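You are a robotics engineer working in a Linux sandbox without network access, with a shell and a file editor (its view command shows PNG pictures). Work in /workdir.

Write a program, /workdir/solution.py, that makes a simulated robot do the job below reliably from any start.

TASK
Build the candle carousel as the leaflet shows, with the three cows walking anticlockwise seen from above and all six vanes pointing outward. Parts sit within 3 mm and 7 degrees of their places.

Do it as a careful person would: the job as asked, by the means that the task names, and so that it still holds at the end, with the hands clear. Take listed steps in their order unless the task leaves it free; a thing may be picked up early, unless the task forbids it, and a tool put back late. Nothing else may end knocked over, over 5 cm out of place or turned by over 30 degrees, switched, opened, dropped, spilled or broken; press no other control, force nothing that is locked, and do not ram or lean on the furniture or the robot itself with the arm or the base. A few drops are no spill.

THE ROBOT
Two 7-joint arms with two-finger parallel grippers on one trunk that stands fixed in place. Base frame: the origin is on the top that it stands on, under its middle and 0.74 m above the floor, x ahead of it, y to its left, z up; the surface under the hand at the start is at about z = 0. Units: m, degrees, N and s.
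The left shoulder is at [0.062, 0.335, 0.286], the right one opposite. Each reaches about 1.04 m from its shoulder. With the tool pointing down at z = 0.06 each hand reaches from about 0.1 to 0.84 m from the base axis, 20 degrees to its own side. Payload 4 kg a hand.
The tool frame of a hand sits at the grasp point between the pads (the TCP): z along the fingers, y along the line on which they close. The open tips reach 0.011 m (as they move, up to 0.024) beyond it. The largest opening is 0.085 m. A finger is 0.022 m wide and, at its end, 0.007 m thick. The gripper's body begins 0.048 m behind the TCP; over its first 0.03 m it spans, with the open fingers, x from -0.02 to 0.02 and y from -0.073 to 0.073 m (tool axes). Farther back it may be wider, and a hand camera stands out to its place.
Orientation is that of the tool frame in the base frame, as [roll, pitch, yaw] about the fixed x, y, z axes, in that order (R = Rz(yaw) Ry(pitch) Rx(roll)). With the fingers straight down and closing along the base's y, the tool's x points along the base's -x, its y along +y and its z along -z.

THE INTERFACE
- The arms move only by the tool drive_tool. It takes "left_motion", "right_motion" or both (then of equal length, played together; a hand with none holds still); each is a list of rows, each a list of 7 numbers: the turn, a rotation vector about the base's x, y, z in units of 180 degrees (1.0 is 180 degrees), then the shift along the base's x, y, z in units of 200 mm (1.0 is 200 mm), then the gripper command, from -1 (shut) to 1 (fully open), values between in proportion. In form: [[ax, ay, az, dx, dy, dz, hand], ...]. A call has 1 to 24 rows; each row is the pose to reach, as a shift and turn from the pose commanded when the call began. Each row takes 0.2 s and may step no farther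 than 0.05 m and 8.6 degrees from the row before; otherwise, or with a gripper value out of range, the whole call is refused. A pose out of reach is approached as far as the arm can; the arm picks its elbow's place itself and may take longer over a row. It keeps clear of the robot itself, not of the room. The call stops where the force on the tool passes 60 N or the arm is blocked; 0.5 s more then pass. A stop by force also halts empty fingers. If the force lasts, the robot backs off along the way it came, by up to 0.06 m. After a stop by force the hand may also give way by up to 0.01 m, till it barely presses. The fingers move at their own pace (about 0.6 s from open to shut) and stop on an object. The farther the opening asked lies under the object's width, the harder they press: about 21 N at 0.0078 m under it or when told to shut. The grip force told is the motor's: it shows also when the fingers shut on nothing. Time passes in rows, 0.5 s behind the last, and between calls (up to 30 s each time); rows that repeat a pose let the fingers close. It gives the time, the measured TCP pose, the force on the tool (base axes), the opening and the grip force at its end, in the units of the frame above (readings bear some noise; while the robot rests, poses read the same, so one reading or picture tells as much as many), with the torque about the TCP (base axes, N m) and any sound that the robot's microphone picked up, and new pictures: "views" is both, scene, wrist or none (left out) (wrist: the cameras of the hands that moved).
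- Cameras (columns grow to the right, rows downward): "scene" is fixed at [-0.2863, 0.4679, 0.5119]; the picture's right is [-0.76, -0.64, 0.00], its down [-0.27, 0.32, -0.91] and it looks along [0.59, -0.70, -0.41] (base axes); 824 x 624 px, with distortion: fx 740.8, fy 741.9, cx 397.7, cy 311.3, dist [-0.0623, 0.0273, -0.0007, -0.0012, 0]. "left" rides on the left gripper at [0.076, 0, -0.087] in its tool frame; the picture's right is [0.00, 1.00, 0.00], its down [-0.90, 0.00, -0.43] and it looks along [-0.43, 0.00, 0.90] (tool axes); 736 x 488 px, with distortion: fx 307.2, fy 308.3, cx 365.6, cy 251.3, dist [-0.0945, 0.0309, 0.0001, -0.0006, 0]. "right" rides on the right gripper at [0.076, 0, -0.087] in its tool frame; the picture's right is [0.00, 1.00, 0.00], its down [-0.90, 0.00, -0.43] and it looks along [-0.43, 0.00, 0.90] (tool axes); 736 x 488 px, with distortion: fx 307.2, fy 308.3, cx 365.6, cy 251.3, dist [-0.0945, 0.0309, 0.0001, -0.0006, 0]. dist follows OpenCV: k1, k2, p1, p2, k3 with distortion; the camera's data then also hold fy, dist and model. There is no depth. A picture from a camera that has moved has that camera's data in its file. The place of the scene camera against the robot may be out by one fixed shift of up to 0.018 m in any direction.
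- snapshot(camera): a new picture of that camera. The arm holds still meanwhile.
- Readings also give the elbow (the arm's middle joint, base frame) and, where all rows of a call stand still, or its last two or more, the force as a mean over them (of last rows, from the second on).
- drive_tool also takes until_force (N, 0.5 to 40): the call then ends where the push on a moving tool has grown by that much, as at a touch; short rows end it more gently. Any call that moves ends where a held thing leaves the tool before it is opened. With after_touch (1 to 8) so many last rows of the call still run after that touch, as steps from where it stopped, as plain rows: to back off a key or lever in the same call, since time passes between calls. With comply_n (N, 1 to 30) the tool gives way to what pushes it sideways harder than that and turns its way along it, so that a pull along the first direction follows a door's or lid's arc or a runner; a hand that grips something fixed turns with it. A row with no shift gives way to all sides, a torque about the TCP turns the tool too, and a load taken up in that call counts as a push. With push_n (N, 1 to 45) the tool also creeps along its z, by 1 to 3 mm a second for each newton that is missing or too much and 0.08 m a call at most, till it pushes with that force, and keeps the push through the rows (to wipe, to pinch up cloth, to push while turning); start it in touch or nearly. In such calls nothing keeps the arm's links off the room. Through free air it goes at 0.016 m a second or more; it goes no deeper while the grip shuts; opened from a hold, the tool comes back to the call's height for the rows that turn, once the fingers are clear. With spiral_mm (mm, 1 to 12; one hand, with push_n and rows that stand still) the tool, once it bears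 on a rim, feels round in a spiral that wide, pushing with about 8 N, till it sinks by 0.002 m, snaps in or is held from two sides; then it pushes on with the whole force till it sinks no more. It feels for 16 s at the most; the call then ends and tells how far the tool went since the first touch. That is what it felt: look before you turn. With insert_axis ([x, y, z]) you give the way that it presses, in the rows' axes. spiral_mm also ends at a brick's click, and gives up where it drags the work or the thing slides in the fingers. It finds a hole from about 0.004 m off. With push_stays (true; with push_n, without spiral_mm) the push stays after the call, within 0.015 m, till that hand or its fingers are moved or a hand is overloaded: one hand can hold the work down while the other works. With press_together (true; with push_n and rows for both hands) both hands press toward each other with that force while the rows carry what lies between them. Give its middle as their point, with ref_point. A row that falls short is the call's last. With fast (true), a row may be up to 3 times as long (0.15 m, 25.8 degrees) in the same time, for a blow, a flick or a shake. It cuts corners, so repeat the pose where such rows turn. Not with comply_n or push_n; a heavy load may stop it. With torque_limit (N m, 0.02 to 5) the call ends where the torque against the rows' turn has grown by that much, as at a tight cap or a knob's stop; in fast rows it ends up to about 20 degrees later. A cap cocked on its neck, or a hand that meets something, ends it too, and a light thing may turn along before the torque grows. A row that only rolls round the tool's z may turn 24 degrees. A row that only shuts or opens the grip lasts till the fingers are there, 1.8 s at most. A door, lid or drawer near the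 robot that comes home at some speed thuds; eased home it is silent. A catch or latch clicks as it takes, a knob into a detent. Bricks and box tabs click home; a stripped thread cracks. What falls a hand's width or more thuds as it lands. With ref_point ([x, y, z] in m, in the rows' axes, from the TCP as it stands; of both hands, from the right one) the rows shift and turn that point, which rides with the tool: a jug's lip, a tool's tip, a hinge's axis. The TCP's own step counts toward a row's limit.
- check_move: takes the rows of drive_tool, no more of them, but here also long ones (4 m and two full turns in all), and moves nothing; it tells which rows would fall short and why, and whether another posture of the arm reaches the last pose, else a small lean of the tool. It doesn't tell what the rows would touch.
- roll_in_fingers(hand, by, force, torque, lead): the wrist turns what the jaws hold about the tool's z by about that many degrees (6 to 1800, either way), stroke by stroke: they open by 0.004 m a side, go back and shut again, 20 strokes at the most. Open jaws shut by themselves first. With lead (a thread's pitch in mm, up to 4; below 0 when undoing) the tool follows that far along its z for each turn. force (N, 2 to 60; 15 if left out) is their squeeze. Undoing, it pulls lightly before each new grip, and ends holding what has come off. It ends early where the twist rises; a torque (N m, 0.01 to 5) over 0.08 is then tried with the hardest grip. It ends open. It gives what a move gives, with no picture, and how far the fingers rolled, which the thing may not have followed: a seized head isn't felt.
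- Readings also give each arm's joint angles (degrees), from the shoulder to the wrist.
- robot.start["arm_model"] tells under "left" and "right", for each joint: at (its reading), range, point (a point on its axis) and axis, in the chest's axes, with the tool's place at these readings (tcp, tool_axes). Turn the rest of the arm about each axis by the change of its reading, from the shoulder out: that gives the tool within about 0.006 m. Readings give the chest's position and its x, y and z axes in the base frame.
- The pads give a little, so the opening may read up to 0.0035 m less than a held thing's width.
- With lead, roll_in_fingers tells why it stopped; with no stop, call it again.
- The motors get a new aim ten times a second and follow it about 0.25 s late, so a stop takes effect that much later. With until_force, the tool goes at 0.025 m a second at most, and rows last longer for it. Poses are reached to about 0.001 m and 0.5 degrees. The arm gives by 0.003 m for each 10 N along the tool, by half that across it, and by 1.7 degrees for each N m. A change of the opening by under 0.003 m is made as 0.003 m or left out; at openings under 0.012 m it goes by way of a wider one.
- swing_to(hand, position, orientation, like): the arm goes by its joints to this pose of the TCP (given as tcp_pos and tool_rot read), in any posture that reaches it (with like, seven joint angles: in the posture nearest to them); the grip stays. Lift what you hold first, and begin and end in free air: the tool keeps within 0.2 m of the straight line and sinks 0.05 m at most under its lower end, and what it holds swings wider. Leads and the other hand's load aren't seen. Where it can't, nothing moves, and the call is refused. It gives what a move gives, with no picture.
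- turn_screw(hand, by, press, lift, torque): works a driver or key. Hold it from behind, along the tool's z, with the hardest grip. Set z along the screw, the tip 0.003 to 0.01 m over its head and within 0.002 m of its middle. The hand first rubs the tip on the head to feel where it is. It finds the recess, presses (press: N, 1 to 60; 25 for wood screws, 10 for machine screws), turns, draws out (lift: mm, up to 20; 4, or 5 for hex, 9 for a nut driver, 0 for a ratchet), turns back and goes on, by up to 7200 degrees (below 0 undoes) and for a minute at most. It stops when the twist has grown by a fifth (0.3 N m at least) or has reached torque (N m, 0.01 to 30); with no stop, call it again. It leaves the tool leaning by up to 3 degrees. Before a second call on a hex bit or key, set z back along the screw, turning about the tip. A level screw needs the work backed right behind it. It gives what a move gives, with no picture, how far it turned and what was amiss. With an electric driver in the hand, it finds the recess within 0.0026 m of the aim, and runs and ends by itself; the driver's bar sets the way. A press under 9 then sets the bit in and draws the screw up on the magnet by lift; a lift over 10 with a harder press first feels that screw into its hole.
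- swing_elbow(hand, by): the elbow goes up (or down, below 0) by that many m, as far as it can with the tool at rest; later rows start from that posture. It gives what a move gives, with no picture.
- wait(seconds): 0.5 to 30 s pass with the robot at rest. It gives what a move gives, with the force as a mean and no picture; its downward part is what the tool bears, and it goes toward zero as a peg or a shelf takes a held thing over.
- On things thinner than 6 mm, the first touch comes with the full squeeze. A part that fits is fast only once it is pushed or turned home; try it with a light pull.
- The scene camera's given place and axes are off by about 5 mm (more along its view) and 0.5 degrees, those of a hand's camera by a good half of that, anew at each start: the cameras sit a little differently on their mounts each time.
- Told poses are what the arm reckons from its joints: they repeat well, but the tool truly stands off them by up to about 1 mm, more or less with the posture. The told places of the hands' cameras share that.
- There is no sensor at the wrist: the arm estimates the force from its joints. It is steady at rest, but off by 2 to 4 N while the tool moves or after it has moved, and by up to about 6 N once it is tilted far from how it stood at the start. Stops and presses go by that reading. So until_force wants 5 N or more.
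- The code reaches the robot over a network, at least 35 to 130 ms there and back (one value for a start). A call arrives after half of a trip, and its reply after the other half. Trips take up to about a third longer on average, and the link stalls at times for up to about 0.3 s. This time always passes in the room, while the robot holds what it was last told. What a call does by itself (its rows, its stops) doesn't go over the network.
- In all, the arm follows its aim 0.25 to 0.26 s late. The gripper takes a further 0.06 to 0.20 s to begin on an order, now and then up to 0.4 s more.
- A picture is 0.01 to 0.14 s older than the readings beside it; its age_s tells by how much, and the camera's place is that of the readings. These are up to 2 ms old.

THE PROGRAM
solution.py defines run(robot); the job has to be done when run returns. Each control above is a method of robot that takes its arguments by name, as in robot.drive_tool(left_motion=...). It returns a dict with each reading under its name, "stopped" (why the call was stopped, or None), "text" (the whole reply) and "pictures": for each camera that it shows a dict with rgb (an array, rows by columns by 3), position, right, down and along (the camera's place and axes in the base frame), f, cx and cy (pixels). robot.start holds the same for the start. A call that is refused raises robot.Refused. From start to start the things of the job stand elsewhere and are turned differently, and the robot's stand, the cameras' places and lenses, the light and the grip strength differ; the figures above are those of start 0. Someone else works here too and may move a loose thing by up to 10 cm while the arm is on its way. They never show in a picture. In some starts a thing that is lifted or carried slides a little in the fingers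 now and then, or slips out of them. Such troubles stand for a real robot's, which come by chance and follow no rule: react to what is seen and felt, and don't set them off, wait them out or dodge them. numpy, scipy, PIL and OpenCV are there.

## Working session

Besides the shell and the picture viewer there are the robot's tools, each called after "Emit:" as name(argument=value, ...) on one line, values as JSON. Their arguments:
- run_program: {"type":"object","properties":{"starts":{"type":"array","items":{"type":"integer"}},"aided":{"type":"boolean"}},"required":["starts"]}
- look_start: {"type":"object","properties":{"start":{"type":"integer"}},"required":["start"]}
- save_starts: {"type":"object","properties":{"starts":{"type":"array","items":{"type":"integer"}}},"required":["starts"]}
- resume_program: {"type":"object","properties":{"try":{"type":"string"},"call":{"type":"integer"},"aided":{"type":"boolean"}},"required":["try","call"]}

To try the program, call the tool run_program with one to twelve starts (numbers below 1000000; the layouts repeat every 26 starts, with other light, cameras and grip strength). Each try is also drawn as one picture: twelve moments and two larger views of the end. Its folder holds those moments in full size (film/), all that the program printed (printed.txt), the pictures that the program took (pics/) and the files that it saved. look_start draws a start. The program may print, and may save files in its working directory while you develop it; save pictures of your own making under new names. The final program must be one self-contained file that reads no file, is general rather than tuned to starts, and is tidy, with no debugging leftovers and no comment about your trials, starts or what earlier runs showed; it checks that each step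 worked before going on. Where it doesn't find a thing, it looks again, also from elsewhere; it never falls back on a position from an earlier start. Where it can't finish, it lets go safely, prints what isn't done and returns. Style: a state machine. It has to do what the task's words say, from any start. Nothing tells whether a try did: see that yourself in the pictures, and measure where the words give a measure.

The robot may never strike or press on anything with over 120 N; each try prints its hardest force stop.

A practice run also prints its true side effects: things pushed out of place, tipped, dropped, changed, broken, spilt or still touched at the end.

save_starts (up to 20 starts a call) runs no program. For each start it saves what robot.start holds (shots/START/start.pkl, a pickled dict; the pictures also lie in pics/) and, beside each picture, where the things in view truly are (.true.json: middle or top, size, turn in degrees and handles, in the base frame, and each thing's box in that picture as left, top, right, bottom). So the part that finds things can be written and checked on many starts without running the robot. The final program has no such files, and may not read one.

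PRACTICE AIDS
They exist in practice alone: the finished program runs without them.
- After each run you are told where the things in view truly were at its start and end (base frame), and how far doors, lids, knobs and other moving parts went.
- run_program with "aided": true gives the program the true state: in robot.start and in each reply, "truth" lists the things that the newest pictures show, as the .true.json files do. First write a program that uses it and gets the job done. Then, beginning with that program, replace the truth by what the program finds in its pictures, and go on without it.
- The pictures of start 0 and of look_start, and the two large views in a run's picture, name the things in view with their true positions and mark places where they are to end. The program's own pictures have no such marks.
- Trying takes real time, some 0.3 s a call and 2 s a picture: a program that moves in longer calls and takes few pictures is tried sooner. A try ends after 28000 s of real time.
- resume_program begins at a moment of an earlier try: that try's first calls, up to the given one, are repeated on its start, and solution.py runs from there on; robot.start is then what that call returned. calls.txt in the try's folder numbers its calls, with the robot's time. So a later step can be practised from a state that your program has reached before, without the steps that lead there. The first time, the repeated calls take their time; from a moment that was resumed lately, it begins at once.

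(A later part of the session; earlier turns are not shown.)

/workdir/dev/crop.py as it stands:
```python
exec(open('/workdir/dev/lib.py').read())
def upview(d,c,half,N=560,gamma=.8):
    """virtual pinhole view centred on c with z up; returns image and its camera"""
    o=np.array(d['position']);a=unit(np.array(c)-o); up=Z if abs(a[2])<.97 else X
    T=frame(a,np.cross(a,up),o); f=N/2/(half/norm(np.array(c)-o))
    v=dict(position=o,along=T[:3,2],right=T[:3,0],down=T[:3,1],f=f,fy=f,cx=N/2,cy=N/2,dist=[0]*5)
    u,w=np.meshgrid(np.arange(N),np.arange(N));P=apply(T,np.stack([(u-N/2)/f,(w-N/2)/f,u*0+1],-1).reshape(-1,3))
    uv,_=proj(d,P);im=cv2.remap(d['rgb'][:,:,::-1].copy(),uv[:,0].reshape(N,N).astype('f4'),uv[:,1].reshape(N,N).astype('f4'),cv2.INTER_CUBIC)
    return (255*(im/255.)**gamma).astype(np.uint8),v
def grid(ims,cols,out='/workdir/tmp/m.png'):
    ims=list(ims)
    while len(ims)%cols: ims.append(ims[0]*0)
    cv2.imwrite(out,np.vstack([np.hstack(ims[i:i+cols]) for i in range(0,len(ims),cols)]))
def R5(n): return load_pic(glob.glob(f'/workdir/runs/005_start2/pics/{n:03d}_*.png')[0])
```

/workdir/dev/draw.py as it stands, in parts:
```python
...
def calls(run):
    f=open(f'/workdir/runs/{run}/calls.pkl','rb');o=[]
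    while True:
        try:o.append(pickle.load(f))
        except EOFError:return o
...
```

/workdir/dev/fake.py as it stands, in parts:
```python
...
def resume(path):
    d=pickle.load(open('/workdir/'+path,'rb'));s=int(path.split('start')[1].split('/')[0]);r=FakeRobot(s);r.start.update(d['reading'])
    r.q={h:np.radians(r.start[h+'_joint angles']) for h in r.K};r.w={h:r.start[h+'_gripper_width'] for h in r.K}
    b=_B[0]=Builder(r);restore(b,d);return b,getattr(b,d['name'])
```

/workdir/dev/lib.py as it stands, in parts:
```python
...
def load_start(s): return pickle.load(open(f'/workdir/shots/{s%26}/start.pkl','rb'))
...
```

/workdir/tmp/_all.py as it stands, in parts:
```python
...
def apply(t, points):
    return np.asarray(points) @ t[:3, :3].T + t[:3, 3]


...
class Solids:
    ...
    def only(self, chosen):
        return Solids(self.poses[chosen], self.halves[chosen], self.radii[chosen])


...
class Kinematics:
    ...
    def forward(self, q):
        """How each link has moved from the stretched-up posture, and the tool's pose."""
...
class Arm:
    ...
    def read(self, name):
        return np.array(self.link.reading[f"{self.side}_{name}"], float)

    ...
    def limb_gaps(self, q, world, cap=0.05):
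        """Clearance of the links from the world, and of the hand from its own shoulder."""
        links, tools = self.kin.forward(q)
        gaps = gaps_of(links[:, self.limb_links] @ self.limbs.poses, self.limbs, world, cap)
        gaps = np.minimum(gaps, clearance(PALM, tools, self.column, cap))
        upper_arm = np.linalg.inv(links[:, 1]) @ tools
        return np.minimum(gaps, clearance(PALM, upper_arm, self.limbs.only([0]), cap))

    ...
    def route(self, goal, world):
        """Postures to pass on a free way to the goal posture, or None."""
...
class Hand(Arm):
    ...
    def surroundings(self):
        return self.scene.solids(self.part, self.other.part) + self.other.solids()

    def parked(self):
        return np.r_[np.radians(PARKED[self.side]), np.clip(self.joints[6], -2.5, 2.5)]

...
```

View /workdir/start0/pics/000_scene.png

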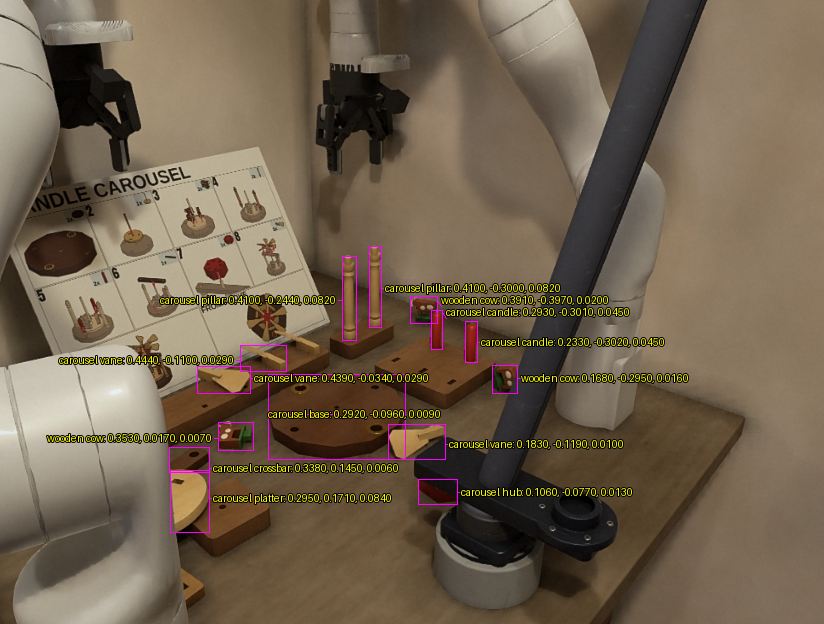

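```bash
cd /workdir && ls runs/ | tail -20; ls runs/012* runs/011* | head -80; cat runs/012*/log.txt | tail -30; cat dev/label2.py; python3 - <<'E'
import json
for t in json.load(open('/workdir/shots/0/pics/000_scene.true.json'))['things']: print({k:v for k,v in t.items() if k!='box'})
E
```

```text
007_start13
007_start14
007_start15
007_start16
007_start17
007_start9
008_start18
008_start19
008_start20
008_start21
008_start22
008_start23
008_start24
008_start25
009_start0
009_start2
010_start2
011_start0
012_start0
013_start2
runs/011_start0:
calls.pkl
calls.txt
film
film.png
log.txt
pics
printed.txt
snap0122.pkl
solution.py
state0121.pkl

runs/012_start0:
calls.pkl
calls.txt
film
film.png
log.txt
pics
printed.txt
snap0122.pkl
snap0131.pkl
snap0132.pkl
snap0137.pkl
snap0146.pkl
snap0147.pkl
snap0152.pkl
snap0153.pkl
snap0158.pkl
snap0159.pkl
snap0174.pkl
snap0175.pkl
solution.py
state0121.pkl
state0136.pkl
state0178.pkl
[121 182s 0r] EXAMINE 
[122 182s 2r]   sight cow [ 0.2  -0.4   0.31] mm [-0.14 -0.62 -0.39] deg sup 0.80 cov 0.79
[122 182s 4r] PASS_ON cost 3.75 w42 o56 z[ 0.    0.26 -0.97] x[0.   0.97 0.26] tip[ 2.35  1.55 16.3 ]
[123 187s 9r]   REFUSED swing_to {'hand': 'left', 'position': [0.3190066264242061, 0.12617608478532494, 0.08382087479531597], 'like': [10.494568910304423, 51.860565913258256, 19.41675020046944, 116.89413674053822, -57.5725634121685, 77.88834167548755, 128.68890665519956], 'orientation': [129.55632215826301, -34.294195168905, -56.258457116633174]} swing_to was refused: it found no way there; nothing moved [array([  56.4,   19.4,   -3.9,   93.1,   15.3,   70.4, -107.3]), array([  4.2, -18. ,   0.2,  80. ,   0. , 100. ,  21. ])]
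[136 221s 49r] EXAMINE 
[137 221s 50r]   sight cow [-0.16  0.04  0.61] mm [-0.7   0.05 -0.53] deg sup 0.66 cov 0.54
[137 221s 50r] INSERT seat 2 cost 0.47 w42 o56 z[-0.    0.27 -0.96] x[-0.01  0.96  0.27] tip[ 1.84  1.49 16.1 ]
[147 244s 76r]   measure: part [ 0.17  1.23 -0.74] mm [ 1.4  -0.37  0.14] deg parent [-0.95 -0.87  0.38] mm [-0.29 -0.78 -0.98] deg [0.72 0.89] | off goal [-1.01  0.86 16.35] mm [ 0.58 -0.76  1.21] deg
[153 248s 81r]   measure: part [ 0.43 -0.35 -0.14] mm [-0.07 -0.08 -0.12] deg parent [-0.2  -0.15 -0.14] mm [-0.56 -0.55  0.21] deg [0.77 0.91] | off goal [ 0.16 -0.95 13.34] mm [-0.57 -0.26 -0.01] deg
[159 251s 86r]   measure: part [-0.36 -0.12  0.05] mm [0.19 0.26 0.82] deg parent [0.21 0.42 0.09] mm [ 0.24 -0.09  0.11] deg [0.77 0.93] | off goal [-0.17  0.59 12.28] mm [0.58 0.   1.15] deg
[164 255s 90r]    step [ 0.91 -0.17  8.9 ] mm [-0.42 -0.19 -0.2 ] deg lag [0.02 0.34 0.47] F [0.4 0.6 0.1]
[165 256s 91r]    step [0.54 0.82 6.89] mm [-0.42 -0.19 -0.2 ] deg lag [ 0.82 -0.36 -0.03] F [0.5 1.1 1.3]
[166 257s 92r]    step [0.63 0.77 5.7 ] mm [-0.42 -0.19 -0.2 ] deg lag [ 0.72 -0.36  0.27] F [0.2 2.  1.6]
[167 258s 94r]    step [0.54 0.82 4.49] mm [-0.42 -0.19 -0.2 ] deg lag [ 0.82 -0.36  0.57] F [0.1 1.6 0.7]
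[168 258s 95r]    step [0.5  0.73 3.2 ] mm [-0.42 -0.19 -0.2 ] deg lag [ 0.82 -0.26  0.77] F [0.2 0.8 1. ]
[169 259s 96r]    step [0.5  0.72 1.1 ] mm [-0.42 -0.19 -0.2 ] deg lag [ 0.82 -0.26  0.17] F [ 0.8 -0.2  1.8]
[170 260s 97r]    step [0.29 0.46 0.7 ] mm [-0.42 -0.09 -0.17] deg lag [0.82 0.04 1.27] F [-0.1  0.   3.6]
[171 261s 98r]    step [0.2  0.04 0.4 ] mm [-0.32 -0.19 -0.2 ] deg lag [0.72 0.54 2.47] F [-0.6 -0.2  6.7]
[172 262s 98r]    step [ 0.23 -0.5   0.01] mm [-0.32  0.01 -0.15] deg lag [0.32 0.94 3.57] F [0.  1.2 8.1]
[173 262s 99r]    step [ 0.17 -0.88 -0.3 ] mm [-0.42  0.01 -0.15] deg lag [0. 0. 0.] F [-0.8  1.6 10.8]
[175 262s 101r]   measure: part [-0.11  0.64  0.72] mm [ 1.03 -0.21 -0.3 ] deg parent [-0.21 -0.3   0.71] mm [0.2  0.19 1.48] deg [0.74 0.63] | off goal [-1.07 -0.42 -0.44] mm [ 0.87 -0.15 -1.93] deg
[178 267s 105r] CHOOSE 
[178 267s 106r] TROUBLE no cow can be reached
[178 267s 106r] END 3
exec(open('/workdir/dev/label.py').read())
def views_of(s):
    L={};vs=[]
    for f in survey_files(s):
        d=load_pic(f);side=f.split('_')[-1][:-4]
        if side not in L: L[side]=Lens(d)
        vs.append(View(L[side],d,(finger_solids(.085).grown(.002)+PALM.only([1])).at(pic_pose(d)@inverse(CAMERA))))
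    for l in L.values(): l.table_tone=table_tone([v for v in vs if v.lens is l])
    return vs
{'name': 'carousel base', 'centre': [0.292, -0.096, 0.009], 'size': [0.166, 0.166, 0.018], 'yaw': -92.0, 'tilt': 0, 'foot_top_z': [0.0, 0.018]}
{'name': 'carousel platter', 'centre': [0.295, 0.171, 0.084], 'size': [0.099, 0.099, 0.158], 'yaw': -106.0, 'tilt': 10, 'foot_top_z': [-0.006, 0.174]}
{'name': 'wooden cow', 'centre': [0.391, -0.397, 0.02], 'size': [0.044, 0.014, 0.04], 'yaw': 27.0, 'tilt': 0, 'foot_top_z': [0.0, 0.04]}
{'name': 'wooden cow', 'centre': [0.168, -0.295, 0.016], 'size': [0.044, 0.014, 0.04], 'yaw': -176.0, 'tilt': 67, 'foot_top_z': [-0.012, 0.044]}
{'name': 'wooden cow', 'centre': [0.353, 0.017, 0.007], 'size': [0.044, 0.014, 0.04], 'yaw': -49.0, 'tilt': 92, 'foot_top_z': [-0.001, 0.014]}
{'name': 'carousel pillar', 'centre': [0.41, -0.244, 0.082], 'size': [0.018, 0.018, 0.137], 'yaw': -90.0, 'tilt': 0, 'foot_top_z': [0.013, 0.15]}
{'name': 'carousel candle', 'centre': [0.233, -0.302, 0.045], 'size': [0.014, 0.014, 0.066], 'yaw': -90.0, 'tilt': 0, 'foot_top_z': [0.012, 0.078]}
{'name': 'carousel pillar', 'centre': [0.41, -0.3, 0.082], 'size': [0.018, 0.018, 0.137], 'yaw': -90.0, 'tilt': 0, 'foot_top_z': [0.013, 0.15]}
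{'name': 'carousel candle', 'centre': [0.293, -0.301, 0.045], 'size': [0.014, 0.014, 0.066], 'yaw': -90.0, 'tilt': 0, 'foot_top_z': [0.012, 0.078]}
{'name': 'carousel crossbar', 'centre': [0.338, 0.145, 0.006], 'size': [0.164, 0.024, 0.012], 'yaw': -80.0, 'tilt': 0, 'foot_top_z': [0.0, 0.012]}
{'name': 'carousel hub', 'centre': [0.106, -0.077, 0.013], 'size': [0.054, 0.062, 0.025], 'yaw': -100.0, 'tilt': 0, 'foot_top_z': [0.0, 0.025]}
{'name': 'carousel vane', 'centre': [0.444, 0.142, 0.029], 'size': [0.077, 0.033, 0.029], 'yaw': 0.0, 'tilt': 0, 'foot_top_z': [0.015, 0.044]}
{'name': 'carousel vane', 'centre': [0.426, 0.218, 0.01], 'size': [0.077, 0.033, 0.029], 'yaw': -169.0, 'tilt': 75, 'foot_top_z': [-0.013, 0.033]}
{'name': 'carousel vane', 'centre': [0.439, -0.034, 0.029], 'size': [0.077, 0.033, 0.029], 'yaw': -169.0, 'tilt': 0, 'foot_top_z': [0.015, 0.044]}
{'name': 'carousel vane', 'centre': [0.183, -0.119, 0.01], 'size': [0.077, 0.033, 0.029], 'yaw': 76.0, 'tilt': 75, 'foot_top_z': [-0.013, 0.033]}
{'name': 'carousel vane', 'centre': [0.444, -0.11, 0.029], 'size': [0.077, 0.033, 0.029], 'yaw': 0.0, 'tilt': 0, 'foot_top_z': [0.015, 0.044]}
```

```bash
cd /workdir && tail -30 runs/010_start2/log.txt; cat runs/010_start2/printed.txt | tail; cat dev/x_where.py; cat runs/013_start2/printed.txt; ls runs/013_start2 runs/013_start2/pics
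```

```text
[32 38s 37r] small aim [-0.   0.6 -0. ] tool-aim [-0.15 -0.75 -0.14] cam-aim [ 0.51 -0.07  0.13] seen-aim [ 0.35 -0.09  0.09] [ 0.05 -0.16 -0.25]
[34 39s 38r] small aim [-0.   0.9 -0. ] tool-aim [ 0.15  0.15 -0.34] cam-aim [ 0.58  0.5  -0.05] seen-aim [0.47 0.64 0.12] [ 0.04 -0.16 -0.22]
[36 40s 40r] small aim [-0.   1.2 -0. ] tool-aim [ 0.05 -0.15 -0.34] cam-aim [ 0.58  0.22 -0.15] seen-aim [0.46 0.32 0.04] [ 0.04 -0.13 -0.22]
[38 41s 41r] small aim [-0.   0.9 -0. ] tool-aim [ 0.05  0.15 -0.34] cam-aim [ 0.58  0.51 -0.05] seen-aim [0.44 0.63 0.05] [ 0.03 -0.15 -0.21]
[40 42s 43r] small aim [-0.   0.6 -0. ] tool-aim [ 0.05  0.45 -0.34] cam-aim [ 0.58  0.83 -0.05] seen-aim [0.46 0.94 0.07] [ 0.02 -0.15 -0.2 ]
[42 42s 44r] small aim [-0.   0.3 -0. ] tool-aim [-0.05 -0.35 -0.34] cam-aim [ 0.31 -0.15 -0.17] seen-aim [0.28 0.13 0.01] [ 0.04 -0.15 -0.23]
[44 43s 46r] small aim [-0.  0. -0.] tool-aim [-0.05  0.15 -0.44] cam-aim [ 0.41  0.23 -0.17] seen-aim [0.32 0.52 0.02] [ 0.04 -0.15 -0.22]
[46 45s 48r] rep5 aim [ 0.13 -0.13  0.64] tool-aim [-0.38  0.08  0.12] cam-aim [0.27 0.66 0.4 ] seen-aim [0.14 0.67 0.35] [ 0.05 -0.17 -0.22]
[48 47s 50r] rep5 aim [ 0.23 -0.67  1.  ] tool-aim [-0.48  0.72 -0.25] cam-aim [0.16 1.19 0.05] seen-aim [ 0.03  1.17 -0.  ] [ 0.05 -0.17 -0.22]
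[50 49s 52r] rep5 aim [1.53 0.28 0.3 ] tool-aim [ 0.31 -0.53  0.36] cam-aim [0.95 0.1  0.75] seen-aim [0.82 0.08 0.58] [ 0.01 -0.18 -0.19]
[52 51s 54r] rep5 aim [ 0.27 -0.34  0.34] tool-aim [ 0.08  0.4  -0.18] cam-aim [ 0.62  1.07 -0.19] seen-aim [0.62 0.94 0.26] [ 0.03 -0.15 -0.21]
[54 52s 56r] rep5 aim [-2.06 -0.56 -0.91] tool-aim [ 0.    0.01 -0.44] cam-aim [ 0.34  0.49 -0.15] seen-aim [ 0.4   0.47 -0.01] [ 0.05 -0.16 -0.24]
[56 54s 58r] rep5 aim [-2.79 -1.11 -1.22] tool-aim [-0.26  0.76  0.18] cam-aim [0.38 1.1  0.16] seen-aim [0.13 1.13 0.28] [ 0.04 -0.15 -0.2 ]
[58 56s 59r] updown aim [0.29 0.73 0.  ] tool-aim [ 0.16  0.32 -0.14] cam-aim [ 0.77  0.95 -0.03] seen-aim [0.58 0.81 0.19] [ 0.05 -0.14 -0.2 ]
[60 58s 62r] updown aim [-0.09  0.96  0.  ] tool-aim [-0.26  0.19 -0.44] cam-aim [ 0.15  0.74 -0.33] seen-aim [ 0.21  0.63 -0.23] [ 0.09 -0.14 -0.23]
[62 60s 63r] updown aim [-0.47  0.25  0.  ] tool-aim [-0.09  0.21 -0.44] cam-aim [ 0.43  0.71 -0.33] seen-aim [ 0.38  0.71 -0.29] [ 0.07 -0.15 -0.21]
[64 61s 65r] updown aim [0.63 0.07 0.  ] tool-aim [ 0.01  0.29 -0.14] cam-aim [ 0.23  0.8  -0.13] seen-aim [0.28 0.83 0.15] [ 0.05 -0.14 -0.21]
[66 63s 68r] updown aim [-0.52 -0.65  0.  ] tool-aim [-0.53  0.1  -0.54] cam-aim [ 0.06  0.65 -0.21] seen-aim [-0.01  0.69 -0.18] [ 0.09 -0.13 -0.25]
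[68 65s 69r] updown aim [-0.32  0.15  0.  ] tool-aim [-0.23 -0.3  -0.34] cam-aim [0.38 0.23 0.07] seen-aim [0.27 0.27 0.1 ] [ 0.07 -0.15 -0.25]
[70 66s 71r] updown aim [-0.71 -0.15  0.  ] tool-aim [-0.05 -0.3  -0.44] cam-aim [ 0.56  0.15 -0.12] seen-aim [ 0.4   0.24 -0.12] [ 0.07 -0.15 -0.24]
[72 68s 74r] updown aim [-0.11  0.38  0.  ] tool-aim [-0.04  0.17 -0.34] cam-aim [ 0.37  0.52 -0.23] seen-aim [ 0.38  0.51 -0.07] [ 0.06 -0.14 -0.24]
[74 70s 75r] diag aim [0.15 0.25 0.  ] tool-aim [-0.1   0.6  -0.04] cam-aim [0.23 1.03 0.05] seen-aim [0.3  1.05 0.15] [ 0.04 -0.16 -0.22]
[76 71s 77r] diag aim [-0.46 -0.09  0.  ] tool-aim [-0.1   0.04  0.56] cam-aim [0.32 0.48 0.37] seen-aim [0.41 0.55 0.57] [ 0.06 -0.16 -0.25]
[78 73s 79r] diag aim [0.55 1.05 0.  ] tool-aim [-0.4   0.21 -0.24] cam-aim [0.22 0.43 0.26] seen-aim [0.04 0.49 0.24] [ 0.06 -0.14 -0.23]
[80 75s 81r] diag aim [-0.88  1.06  0.  ] tool-aim [ 0.23  0.29 -0.64] cam-aim [ 0.77  0.65 -0.45] seen-aim [ 0.57  0.69 -0.26] [ 0.06 -0.15 -0.22]
[82 76s 83r] diag aim [0.94 0.55 0.  ] tool-aim [-0.5   0.4  -0.04] cam-aim [0.12 0.84 0.07] seen-aim [0.1  0.87 0.16] [ 0.05 -0.14 -0.21]
[84 78s 85r] diag aim [ 0.19 -0.22  0.  ] tool-aim [-0.54  0.07 -0.04] cam-aim [-0.01  0.11  0.16] seen-aim [-0.07  0.28  0.34] [ 0.05 -0.17 -0.25]
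[86 79s 86r] diag aim [1.02 1.37 0.  ] tool-aim [-0.07  0.28  0.06] cam-aim [0.25 0.4  0.36] seen-aim [0.36 0.54 0.52] [ 0.06 -0.16 -0.22]
[88 81s 88r] diag aim [1.26 0.92 0.  ] tool-aim [-0.01 -0.37 -0.44] cam-aim [ 0.32  0.25 -0.34] seen-aim [ 0.11  0.23 -0.14] [ 0.07 -0.15 -0.22]
[88 81s 88r] END 0
built 0 troubles 0 calls 88 real 88
def run(robot):
    print(robot.start['text'][:1500])
    robot.snapshot(camera='scene');robot.snapshot(camera='left')
clock: 158.6
left_tcp_pos: [0.3211, -0.0416, 0.1165]
left_tool_rot: [178.6, -15.4, -119.5]
left_wrist_force: [-1.0, -0.3, -2.7]
left_torque: [-0.08, -0.19, -0.21]
left_gripper_width: 0.0564
left_finger_force: 0.0
left_joint angles: [25.2, 34.9, -28.4, 105.0, 1.2, 39.7, 70.2]
left_elbow: [0.2779, 0.234, 0.633]
right_tcp_pos: [0.2631, 0.0228, 0.7266]
right_tool_rot: [-115.1, 17.8, -60.2]
right_wrist_force: [-4.1, 1.0, 2.1]
right_torque: [-0.23, -0.22, -0.67]
right_gripper_width: 0.0201
right_finger_force: 0.1
right_joint angles: [17.8, -20.7, -36.3, 72.2, 8.9, 61.6, -130.7]
right_elbow: [-0.083, -0.383, 0.678]
the right upper arm leant on something, up to 42 N
chest position: [-0.0, -0.0001, 0.2858]
chest axes: [[1.0, 0.0, 0.0], [0.0, 1.0, 0.0], [0.0, 0.0, 1.0]]
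stops so far: 1
stopped (right hand): the arm was blocked (upper arm on something outside); the commanded pose is now the measured one
runs/013_start2:
calls.txt
film
film.png
pics
printed.txt
solution.py

runs/013_start2/pics:
134_scene.json
134_scene.png
135_left.json
135_left.png
```

```bash
cd /workdir && cat > /tmp/a.py <<'E'
exec(open('/workdir/dev/lib.py').read());exec(open('/workdir/dev/draw.py').read())
for run in ('009_start2','010_start2','009_start0','012_start0'):
  print(run)
  for n,name,k,r in calls(run):
    if name=='swing_to':
        h=k['hand'];print(n,h,np.round(k['like']),np.round(np.array(r[h+'_joint angles'])-k['like'],1),r['stopped'],round(r['clock']))
E
python3 /tmp/a.py
```

```text
009_start2Traceback (most recent call last):
  File "/tmp/a.py", line 4, in <module>
    for n,name,k,r in calls(run):
                      ~~~~~^^^^^
  File "<string>", line 19, in calls
FileNotFoundError: [Errno 2] No such file or directory: '/workdir/runs/009_start2/calls.pkl'
```

```bash
cd /workdir && tail -12 runs/009_start2/log.txt; tail -20 runs/009_start2/calls.txt; cat > /tmp/a.py <<'E'
exec(open('/workdir/dev/lib.py').read());exec(open('/workdir/dev/draw.py').read())
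for run in ('012_start0',):
  print(run)
  for n,name,k,r in calls(run):
    if name=='swing_to':
        h=k['hand'];print(n,h,np.round(k['like']),np.round(np.array(r[h+'_joint angles'])-k['like'],1),r['stopped'],round(r['clock']))
print(load_start(2)['arm_model']['right'])
for s in range(26):
    d=pickle.load(open(f'/workdir/tmp/stock{s}.pkl','rb'));st=load_start(s);print(s,round(d['wall'],3),st['right_joint angles'],st['right_elbow'],st['left_joint angles'])
E
python3 /tmp/a.py
```

```text
[95 139s 153r]    step [ 0.07 -0.69  3.76] mm [-0.04  0.   -0.07] deg lag [ 0.03  0.34 -0.15] F [-0.1  0.   2. ]
[96 140s 154r]    step [ 0.3  -0.68  2.36] mm [-0.04  0.   -0.07] deg lag [-0.17  0.44 -0.05] F [0.1 0.  2.2]
[97 141s 155r]    step [ 0.08 -0.7   0.56] mm [-0.04  0.   -0.07] deg lag [ 0.03  0.34 -0.35] F [-0.2  0.4  2.5]
[98 142s 156r]    step [-0.18 -0.85  0.26] mm [-0.04  0.   -0.07] deg lag [0.33 0.34 0.85] F [0.1 0.6 4.5]
[99 142s 157r]    step [-0.08 -0.95 -0.33] mm [ 0.06  0.   -0.07] deg lag [0.33 0.54 1.75] F [0.1 1.3 7.1]
[100 143s 158r]    step [-0.1  -1.04 -0.43] mm [ 0.06  0.1  -0.04] deg lag [0.33 0.64 3.15] F [0.5 1.7 9.3]
[102 143s 160r]   measure: part [-0.07 -0.09  0.34] mm [ 0.54  0.11 -0.1 ] deg parent [0.69 0.26 0.54] mm [0.15 0.11 2.05] deg [0.71 0.52] | off goal [-1.52 -0.38 -0.57] mm [ 0.5   0.35 -2.2 ] deg
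[105 148s 164r] CHOOSE 
[105 148s 164r] PICK left cow at [ 246.33 -184.3    19.17] up[ 0.01 -0.01  1.  ] cost 0.99 w42 o56 z[ 0.    0.26 -0.97] x[0.   0.97 0.26] tip[ 2.35  1.55 16.3 ]
[108 159s 172r]   STOPPED swing_to stopped (right hand): the arm was blocked (upper arm on something outside); the commanded pose is now the measured one
[108 159s 172r] TROUBLE the right arm was stopped on its way
[108 159s 172r] END 2
89 134.2 s drive_tool
90 135.1 s drive_tool
91 135.9 s drive_tool
92 136.7 s drive_tool
93 137.5 s drive_tool
94 138.3 s drive_tool
95 139.2 s drive_tool
96 139.9 s drive_tool
97 140.8 s drive_tool
98 141.6 s drive_tool
99 142.4 s drive_tool
100 143.2 s drive_tool
101 143.3 s snapshot
102 143.5 s snapshot
103 144.3 s drive_tool
104 146.0 s drive_tool
105 147.6 s drive_tool
106 151.7 s swing_to
107 155.3 s swing_to
108 158.6 s swing_to
012_start0
123 left [  56.   19.   -5.   93.   16.   70. -108.] [ 0.6  0.   0.8 -0.2 -0.4  0.3  0.4] None 187
124 left [ 33.  36.   8. 105. -21.  74.  11.] [ 0.9  0.2  1.  -0.1 -0.4  0.3  0.3] None 194
125 left [ 10.  52.  19. 117. -58.  78. 129.] [ 1.6  0.3  2.2  0.  -0.6  1.3  0.6] None 200
127 right [-13.  -1. -40.  44.  -5. 107.  18.] [ 5.5 -0.1  5.2  0.1  0.2 -0.1 -0.1] None 204
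128 right [ 16.   1. -26.  81. -35.  54. -67.] [-2.1  0.1 -2.5 -0.2  0.6  0.  -0.3] None 209
129 right [ 17.  45.   0. 104. -58.  70. -82.] [-0.4  0.1 -0.5 -0.2  0.4 -0.1 -0.4] None 212
138 left [-25.  -5.   0.  95.   0.  90. 126.] [ 6.6 -0.2  6.1  0.2  0.4  0.  -0.5] None 225
139 right [ 64.  24.  23.  99. -42.  68. -98.] [-1.6 -0.2 -2.2 -0.2  0.8 -0.5 -0.5] None 227
140 right [  61.   28.    0.  117.   17.   45. -134.] [ 1.  -0.2  1.5  0.2 -0.8 -0.5  1.1] None 231
142 left [ 14. -45.  29. 110.  25.  76. 115.] [ 1.2 -0.5 -0.1 -0.1  0.9  0.6 -1. ] None 237
143 left [ 24.  -7.  15. 123.  56.  26.  70.] [-3.3  0.2 -3.1  0.1 -0.2 -0.4 -0.2] None 240
144 left [ 33.  32.   0. 137.  86. -25.  26.] [-1.3 -0.1 -2.2  0.2 -1.7  1.4  1.3] None 243
{'at': [40.74, 24.92, 69.15, 86.87, -23.27, 84.23, -151.19], 'range': [[-175.0, 175.0], [-126.0, 126.0], [-175.0, 175.0], [2.0, 145.0], [-175.0, 175.0], [-117.0, 117.0], [-175.0, 175.0]], 'point': [[0.06, -0.33, -0.1283], [0.0635, -0.3341, 0.0], [0.1348, -0.2811, 0.1908], [0.2046, -0.218, 0.3791], [0.3887, -0.3131, 0.3557], [0.481, -0.364, 0.3451], [0.4811, -0.364, 0.1777]], 'axis': [[0.0, 0.0, 1.0], [-0.6526, 0.7577, 0.0], [-0.3192, -0.2749, -0.9069], [0.4099, 0.8228, -0.3937], [-0.8706, 0.4817, 0.1002], [0.4841, 0.875, -0.0008], [0.0, 0.0009, 1.0]], 'slides': [False, False, False, False, False, False, False], 'tcp': [0.4811, -0.3641, 0.0356], 'tool_axes': [[-1.0, 0.0025, 0.0], [0.0025, 1.0, -0.0009], [0.0, -0.0009, -1.0]]}
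0 -0.443 [35.6, 32.1, 64.9, 91.4, -29.8, 75.7, -146.5] [0.2511, -0.2042, 0.639] [19.4, 36.1, -21.2, 57.7, 12.3, 88.1, 142.8]
1 -0.443 [38.6, 36.8, 69.9, 90.4, -35.2, 77.8, -144.6] [0.267, -0.1769, 0.6189] [22.7, 28.0, -19.5, 81.4, 9.5, 72.2, 137.0]
2 -0.443 [40.7, 24.9, 69.2, 86.9, -23.3, 84.2, -151.2] [0.2051, -0.2178, 0.665] [19.7, 27.4, -22.6, 82.9, 10.7, 71.8, 136.7]
3 -0.545 [-82.7, -22.1, -43.9, 116.6, -15.3, 80.0, -136.2] [0.0321, -0.17, 0.674] [37.1, 26.9, -18.0, 83.1, 8.5, 71.4, 124.0]
4 -0.497 [-129.9, -43.6, -69.5, 96.6, -40.8, 99.0, -120.4] [0.2409, -0.098, 0.5868] [20.1, 26.9, -22.4, 80.7, 10.4, 74.3, 136.9]
5 -0.443 [-90.0, -20.7, -63.0, 111.5, -18.7, 78.9, -147.6] [0.0509, -0.1759, 0.677] [44.0, 21.9, -2.8, 86.0, 1.1, 72.0, 133.2]
6 -0.494 [-94.4, -24.6, -58.8, 116.9, -21.4, 77.3, -137.1] [0.065, -0.1502, 0.666] [37.7, 27.6, -18.8, 80.6, 9.0, 73.3, 122.8]
7 -0.44 [-16.7, 10.4, -41.2, 92.4, 6.9, 79.8, 154.8] [0.1271, -0.357, 0.7] [13.3, 25.1, -26.2, 87.8, 11.5, 69.8, 138.7]
8 -0.44 [37.3, 30.3, 70.4, 83.6, -28.5, 85.7, -147.4] [0.2388, -0.206, 0.646] [25.0, 12.3, -17.1, 87.8, 3.7, 80.4, 137.6]
9 -0.443 [-129.2, -46.4, -70.3, 94.1, -44.1, 101.2, -124.1] [0.248, -0.0851, 0.572] [17.7, 35.8, -24.0, 56.3, 13.8, 90.4, 142.5]
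10 -0.542 [26.6, 17.4, 60.7, 95.0, -15.6, 76.8, -143.4] [0.181, -0.2788, 0.6861] [55.1, 27.4, 6.8, 78.9, -3.3, 73.8, 131.8]
11 -0.44 [-99.4, -29.8, -55.5, 109.8, -24.3, 88.4, -131.5] [0.0868, -0.1181, 0.6482] [35.1, 44.1, -5.7, 41.2, 3.9, 94.8, 141.2]
12 -0.443 [-89.6, -19.9, -65.1, 108.5, -18.3, 80.6, -151.0] [0.0499, -0.1809, 0.679] [38.5, 46.8, -1.4, 35.1, 1.1, 98.0, 140.8]
13 -0.494 [39.8, 36.2, 72.0, 84.2, -34.4, 84.2, -147.7] [0.2611, -0.175, 0.6218] [6.8, 21.9, -30.4, 88.9, 11.4, 72.4, 141.1]
14 -0.443 [-8.0, 21.2, -25.3, 93.1, 9.7, 67.7, 160.5] [0.207, -0.357, 0.6789] [13.4, 24.8, -26.0, 87.6, 11.3, 70.2, 138.9]
15 -0.44 [46.3, 12.9, 57.5, 96.3, -11.0, 77.0, -167.0] [0.1339, -0.2639, 0.6951] [17.7, 26.2, -24.4, 81.3, 10.9, 74.9, 137.1]
16 -0.443 [-15.3, 13.8, -43.4, 95.1, 9.7, 75.1, 150.4] [0.1511, -0.362, 0.696] [-1.2, 20.6, -39.1, 87.2, 13.2, 76.9, 140.8]
17 -0.443 [-29.5, 5.9, -46.8, 95.2, 4.4, 80.6, 162.2] [0.0899, -0.3561, 0.7049] [26.3, 21.1, -24.4, 89.0, 9.0, 71.8, 128.0]
18 -0.44 [32.5, 25.8, 59.5, 78.7, -22.1, 87.6, -154.8] [0.223, -0.236, 0.662] [13.6, 34.5, -26.6, 62.7, 14.7, 85.9, 142.9]
19 -0.542 [-93.4, -22.8, -58.4, 121.2, -20.3, 72.4, -136.5] [0.062, -0.1619, 0.6721] [43.4, 24.5, -6.9, 83.1, 3.0, 72.5, 129.4]
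20 -0.443 [-130.0, -45.0, -71.4, 101.2, -42.2, 94.8, -118.9] [0.2471, -0.093, 0.5789] [15.3, 35.4, -25.4, 62.5, 14.4, 84.9, 142.3]
21 -0.443 [40.0, 28.6, 67.1, 95.8, -27.2, 74.1, -147.6] [0.224, -0.204, 0.653] [23.0, 28.7, -19.3, 82.6, 9.7, 70.3, 136.6]
22 -0.44 [-77.7, -32.5, -53.5, 127.7, -26.5, 74.9, -143.9] [0.003, -0.1059, 0.6379] [47.0, 24.8, -1.4, 84.7, 0.6, 70.5, 131.5]
23 -0.545 [-53.1, -5.1, -22.4, 107.2, -2.0, 77.6, -148.8] [0.0311, -0.3021, 0.705] [47.1, 26.4, -3.0, 83.9, 1.4, 69.7, 129.8]
24 -0.44 [-129.1, -48.0, -73.7, 100.6, -45.6, 94.6, -122.1] [0.2521, -0.0781, 0.563] [22.3, 28.0, -20.4, 81.1, 9.9, 72.6, 136.6]
25 -0.443 [-129.7, -45.8, -72.2, 101.0, -43.3, 94.7, -119.9] [0.248, -0.0879, 0.5751] [19.7, 29.4, -24.5, 83.0, 12.5, 70.3, 134.5]
```

View /workdir/runs/013_start2/pics/134_scene.png

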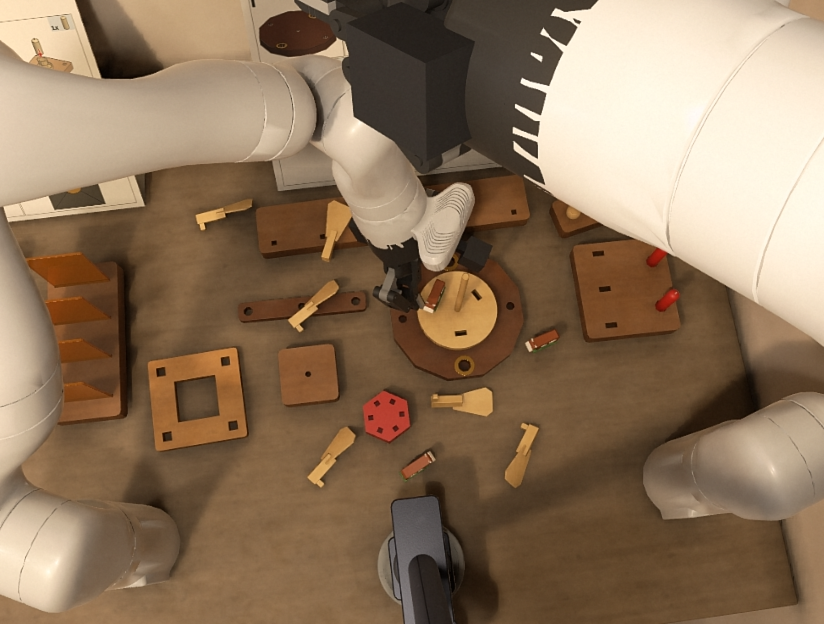

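```bash
cd /workdir && cat > solution.py <<'E'
def run(robot):
    print(robot.start['right_joint angles'],robot.start['right_elbow'],robot.start['right_tcp_pos'])
E
cat > /tmp/a.py <<'E'
exec(open('/workdir/dev/lib.py').read())
d=pickle.load(open('/workdir/runs/009_start2/state0105.pkl','rb'));print(d['reading']['right_joint angles'],d['wall'])
E
python3 /tmp/a.py; diff <(sed -n '/def route/,/def travel/p' runs/009_start2/solution.py) <(sed -n '/def route/,/def travel/p' src/h_arm.py); grep -n PARKED runs/009_start2/solution.py
```

```text
[5.5, 31.2, -0.2, 122.0, -53.1, 38.6, -91.5] -0.44299999999999984
53,54c53,64
<         if (norm(tools - np.linspace(tools[0], tools[-1], 9)).max() > 0.12
<                 or tools[:, 2].min() < min(tools[0, 2], tools[-1, 2]) - 0.03):
---
>         straight = (norm(tools - np.linspace(tools[0], tools[-1], 9)).max() < 0.12
>                     and tools[:, 2].min() > min(tools[0, 2], tools[-1, 2]) - 0.03)
>         target = self.kin.tool_at(q)
>         if straight:
>             try:
>                 self.link.call("swing_to", hand=self.side, position=target[:3, 3].tolist(), like=np.degrees(q).tolist(),
>                                orientation=Rotation.from_matrix(target[:3, :3]).as_euler("xyz", degrees=True).tolist())
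>             except Trouble:
>                 if np.abs(q - self.joints).max() < 0.15:
>                     raise
>                 straight = False
>         if not straight:
57,59d66
<         target = self.kin.tool_at(q)
<         self.link.call("swing_to", hand=self.side, position=target[:3, 3].tolist(), like=np.degrees(q).tolist(),
<                        orientation=Rotation.from_matrix(target[:3, :3]).as_euler("xyz", degrees=True).tolist())
1552:PARKED = {"left": (-25, -5, 0, 95, 0, 90), "right": (4, -18, 0, 80, 0, 100)}
1574:        return np.r_[np.radians(PARKED[self.side]), np.clip(self.joints[6], -2.5, 2.5)]
```

Emit:
resume_program(try="009_start2", call=107)

```text
start 2: the program ran to its end; ended at 155 s after 0 calls; force stops 0; side effects: none; picture: runs/014_start2/film.png
truly, at the start (base frame, m): carousel base middle [0.298, -0.084, 0.009], turned -90.0 degrees; carousel platter middle [0.32, 0.219, 0.079], turned -78.0 degrees; wooden cow middle [0.112, -0.01, 0.02], turned -64.0 degrees; wooden cow middle [0.246, -0.184, 0.02], turned 108.0 degrees; wooden cow middle [0.139, -0.078, 0.02], turned 38.0 degrees; carousel pillar middle [0.412, -0.253, 0.082], turned -77.0 degrees; carousel candle middle [0.274, -0.343, 0.045], turned -91.0 degrees; carousel pillar middle [0.425, -0.308, 0.082], turned -77.0 degrees; carousel candle middle [0.334, -0.344, 0.045], turned -91.0 degrees; carousel crossbar middle [0.331, 0.111, 0.006], turned -91.0 degrees; carousel hub middle [0.177, 0.02, 0.013], turned -90.0 degrees; carousel vane middle [0.137, 0.09, 0.01], turned -49.0 degrees; carousel vane middle [0.42, 0.06, 0.029], turned -22.0 degrees; carousel vane middle [0.472, 0.202, 0.01], turned -84.0 degrees; carousel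 vane middle [0.187, -0.076, 0.009], turned -95.0 degrees; carousel vane middle [0.113, -0.137, 0.01], turned 144.0 degrees
truly, at the end (base frame, m): carousel base middle [0.298, -0.084, 0.009], turned -90.0 degrees; carousel platter middle [0.298, -0.083, 0.087], turned -90.0 degrees; wooden cow middle [0.112, -0.01, 0.02], turned -64.0 degrees; wooden cow middle [0.246, -0.184, 0.02], turned 108.0 degrees; wooden cow middle [0.312, -0.056, 0.044], turned 150.0 degrees; carousel pillar middle [0.412, -0.253, 0.082], turned -77.0 degrees; carousel candle middle [0.274, -0.343, 0.045], turned -91.0 degrees; carousel pillar middle [0.425, -0.308, 0.082], turned -77.0 degrees; carousel candle middle [0.334, -0.344, 0.045], turned -91.0 degrees; carousel crossbar middle [0.331, 0.111, 0.006], turned -91.0 degrees; carousel hub middle [0.177, 0.02, 0.013], turned -90.0 degrees; carousel vane middle [0.137, 0.09, 0.01], turned -49.0 degrees; carousel vane middle [0.42, 0.06, 0.029], turned -22.0 degrees; carousel vane middle [0.472, 0.202, 0.01], turned -84.0 degrees; carousel vane middle [0.187, -0.076, 0.009], turned -95.0 degrees; carousel vane middle [0.113, -0.137, 0.01], turned 144.0 degrees
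[9.4, 12.1, -60.1, 60.1, 17.7, 51.4, -102.3] [0.143, -0.325, 0.698] [0.4037, 0.1721, 0.6805]
```

```bash
cd /workdir && cat > /tmp/a.py <<'E'
import os
os.chdir('/workdir/tmp/fake')
exec(open('/workdir/dev/lib.py').read());exec(open('/workdir/dev/fake.py').read())
STOCK=[];RESUME=None
exec(open('/workdir/dev/x_dev.py').read());_log=sys.stdout
b,st=resume('runs/009_start2/state0105.pkl')
h=b.hands[1];W=h.surroundings()
for q in ([9.4, 12.1, -60.1, 60.1, 17.7, 51.4, -102.3],[17.8,-20.7,-36.3,72.2,8.9,61.6,-130.7],[4,-18,0,80,0,100,-91]):
    q=np.radians(q);L,T=h.kin.forward(q[None]);print(apply(L[0,2],h.kin.points[3]),h.limb_gaps(q[None],W,.2),h.limb_gaps(q[None],W.only([2]),.2),T[0,:3,3])
print(h.kin.points,h.kin.axes)
for i in range(6):
    p=h.route(h.parked(),W);print(np.degrees(p).round())
E
python3 /tmp/a.py
```

```text
[ 0.14 -0.33  0.7 ] [0.05] [0.2] [0.4  0.17 0.68]
[-0.08 -0.38  0.68] [-0.01] [0.2] [0.26 0.02 0.73]
[-0.07 -0.34  0.69] [0.01] [0.2] [ 0.3  -0.31  0.54]
[[ 0.06 -0.33  0.16]
 [ 0.06 -0.34  0.29]
 [ 0.06 -0.34  0.5 ]
 [ 0.06 -0.34  0.71]
 [ 0.06 -0.33  0.92]
 [ 0.06 -0.33  1.02]
 [ 0.06 -0.33  1.19]] [[ 0.  0.  1.]
 [ 0.  1.  0.]
 [ 0.  0. -1.]
 [ 0.  1. -0.]
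 [ 0.  0. -1.]
 [ 0.  1.  0.]
 [ 0.  0. -1.]]
[[   8.   23.    4.  119.  -45.   47. -103.]
 [  12.    5.  -44.   43.   47.  105.  -88.]
 [ -31.  -23.  -40.   74.   -2.   99.  -84.]
 [   4.  -18.    0.   80.    0.  100.  -92.]]
[[  17.   21.   -9.   82.  -43.   48. -104.]
 [  -7.  -19.  -45.   64.  -44.   65. -132.]
 [   4.  -18.    0.   80.    0.  100.  -92.]]
[[  16.   14.   -6.   73.    5.   85. -132.]
 [  -5.    1.  -35.   62.  -35.   68. -103.]
 [   4.  -18.    0.   80.    0.  100.  -92.]]
[[  33.    0.   18.   65.  -25.   93. -109.]
 [  24.    3.  -48.   86.  -21.   89. -149.]
 [ -23.  -14.  -17.   85.  -40.   79. -115.]
 [   4.  -18.    0.   80.    0.  100.  -92.]]
[[  32.    2.    1.   90.   39.  102. -113.]
 [ -15.   -1.  -65.  110.  -13.  101.  -50.]
 [   4.  -18.    0.   80.    0.  100.  -92.]]
[[  16.   12.    8.  102.    5.   72.  -99.]
 [  49.   15.   14.  128.  -39.   90.  -65.]
 [ -13.   -4.  -55.   90.  -49.   89. -106.]
 [   4.  -18.    0.   80.    0.  100.  -92.]]
```

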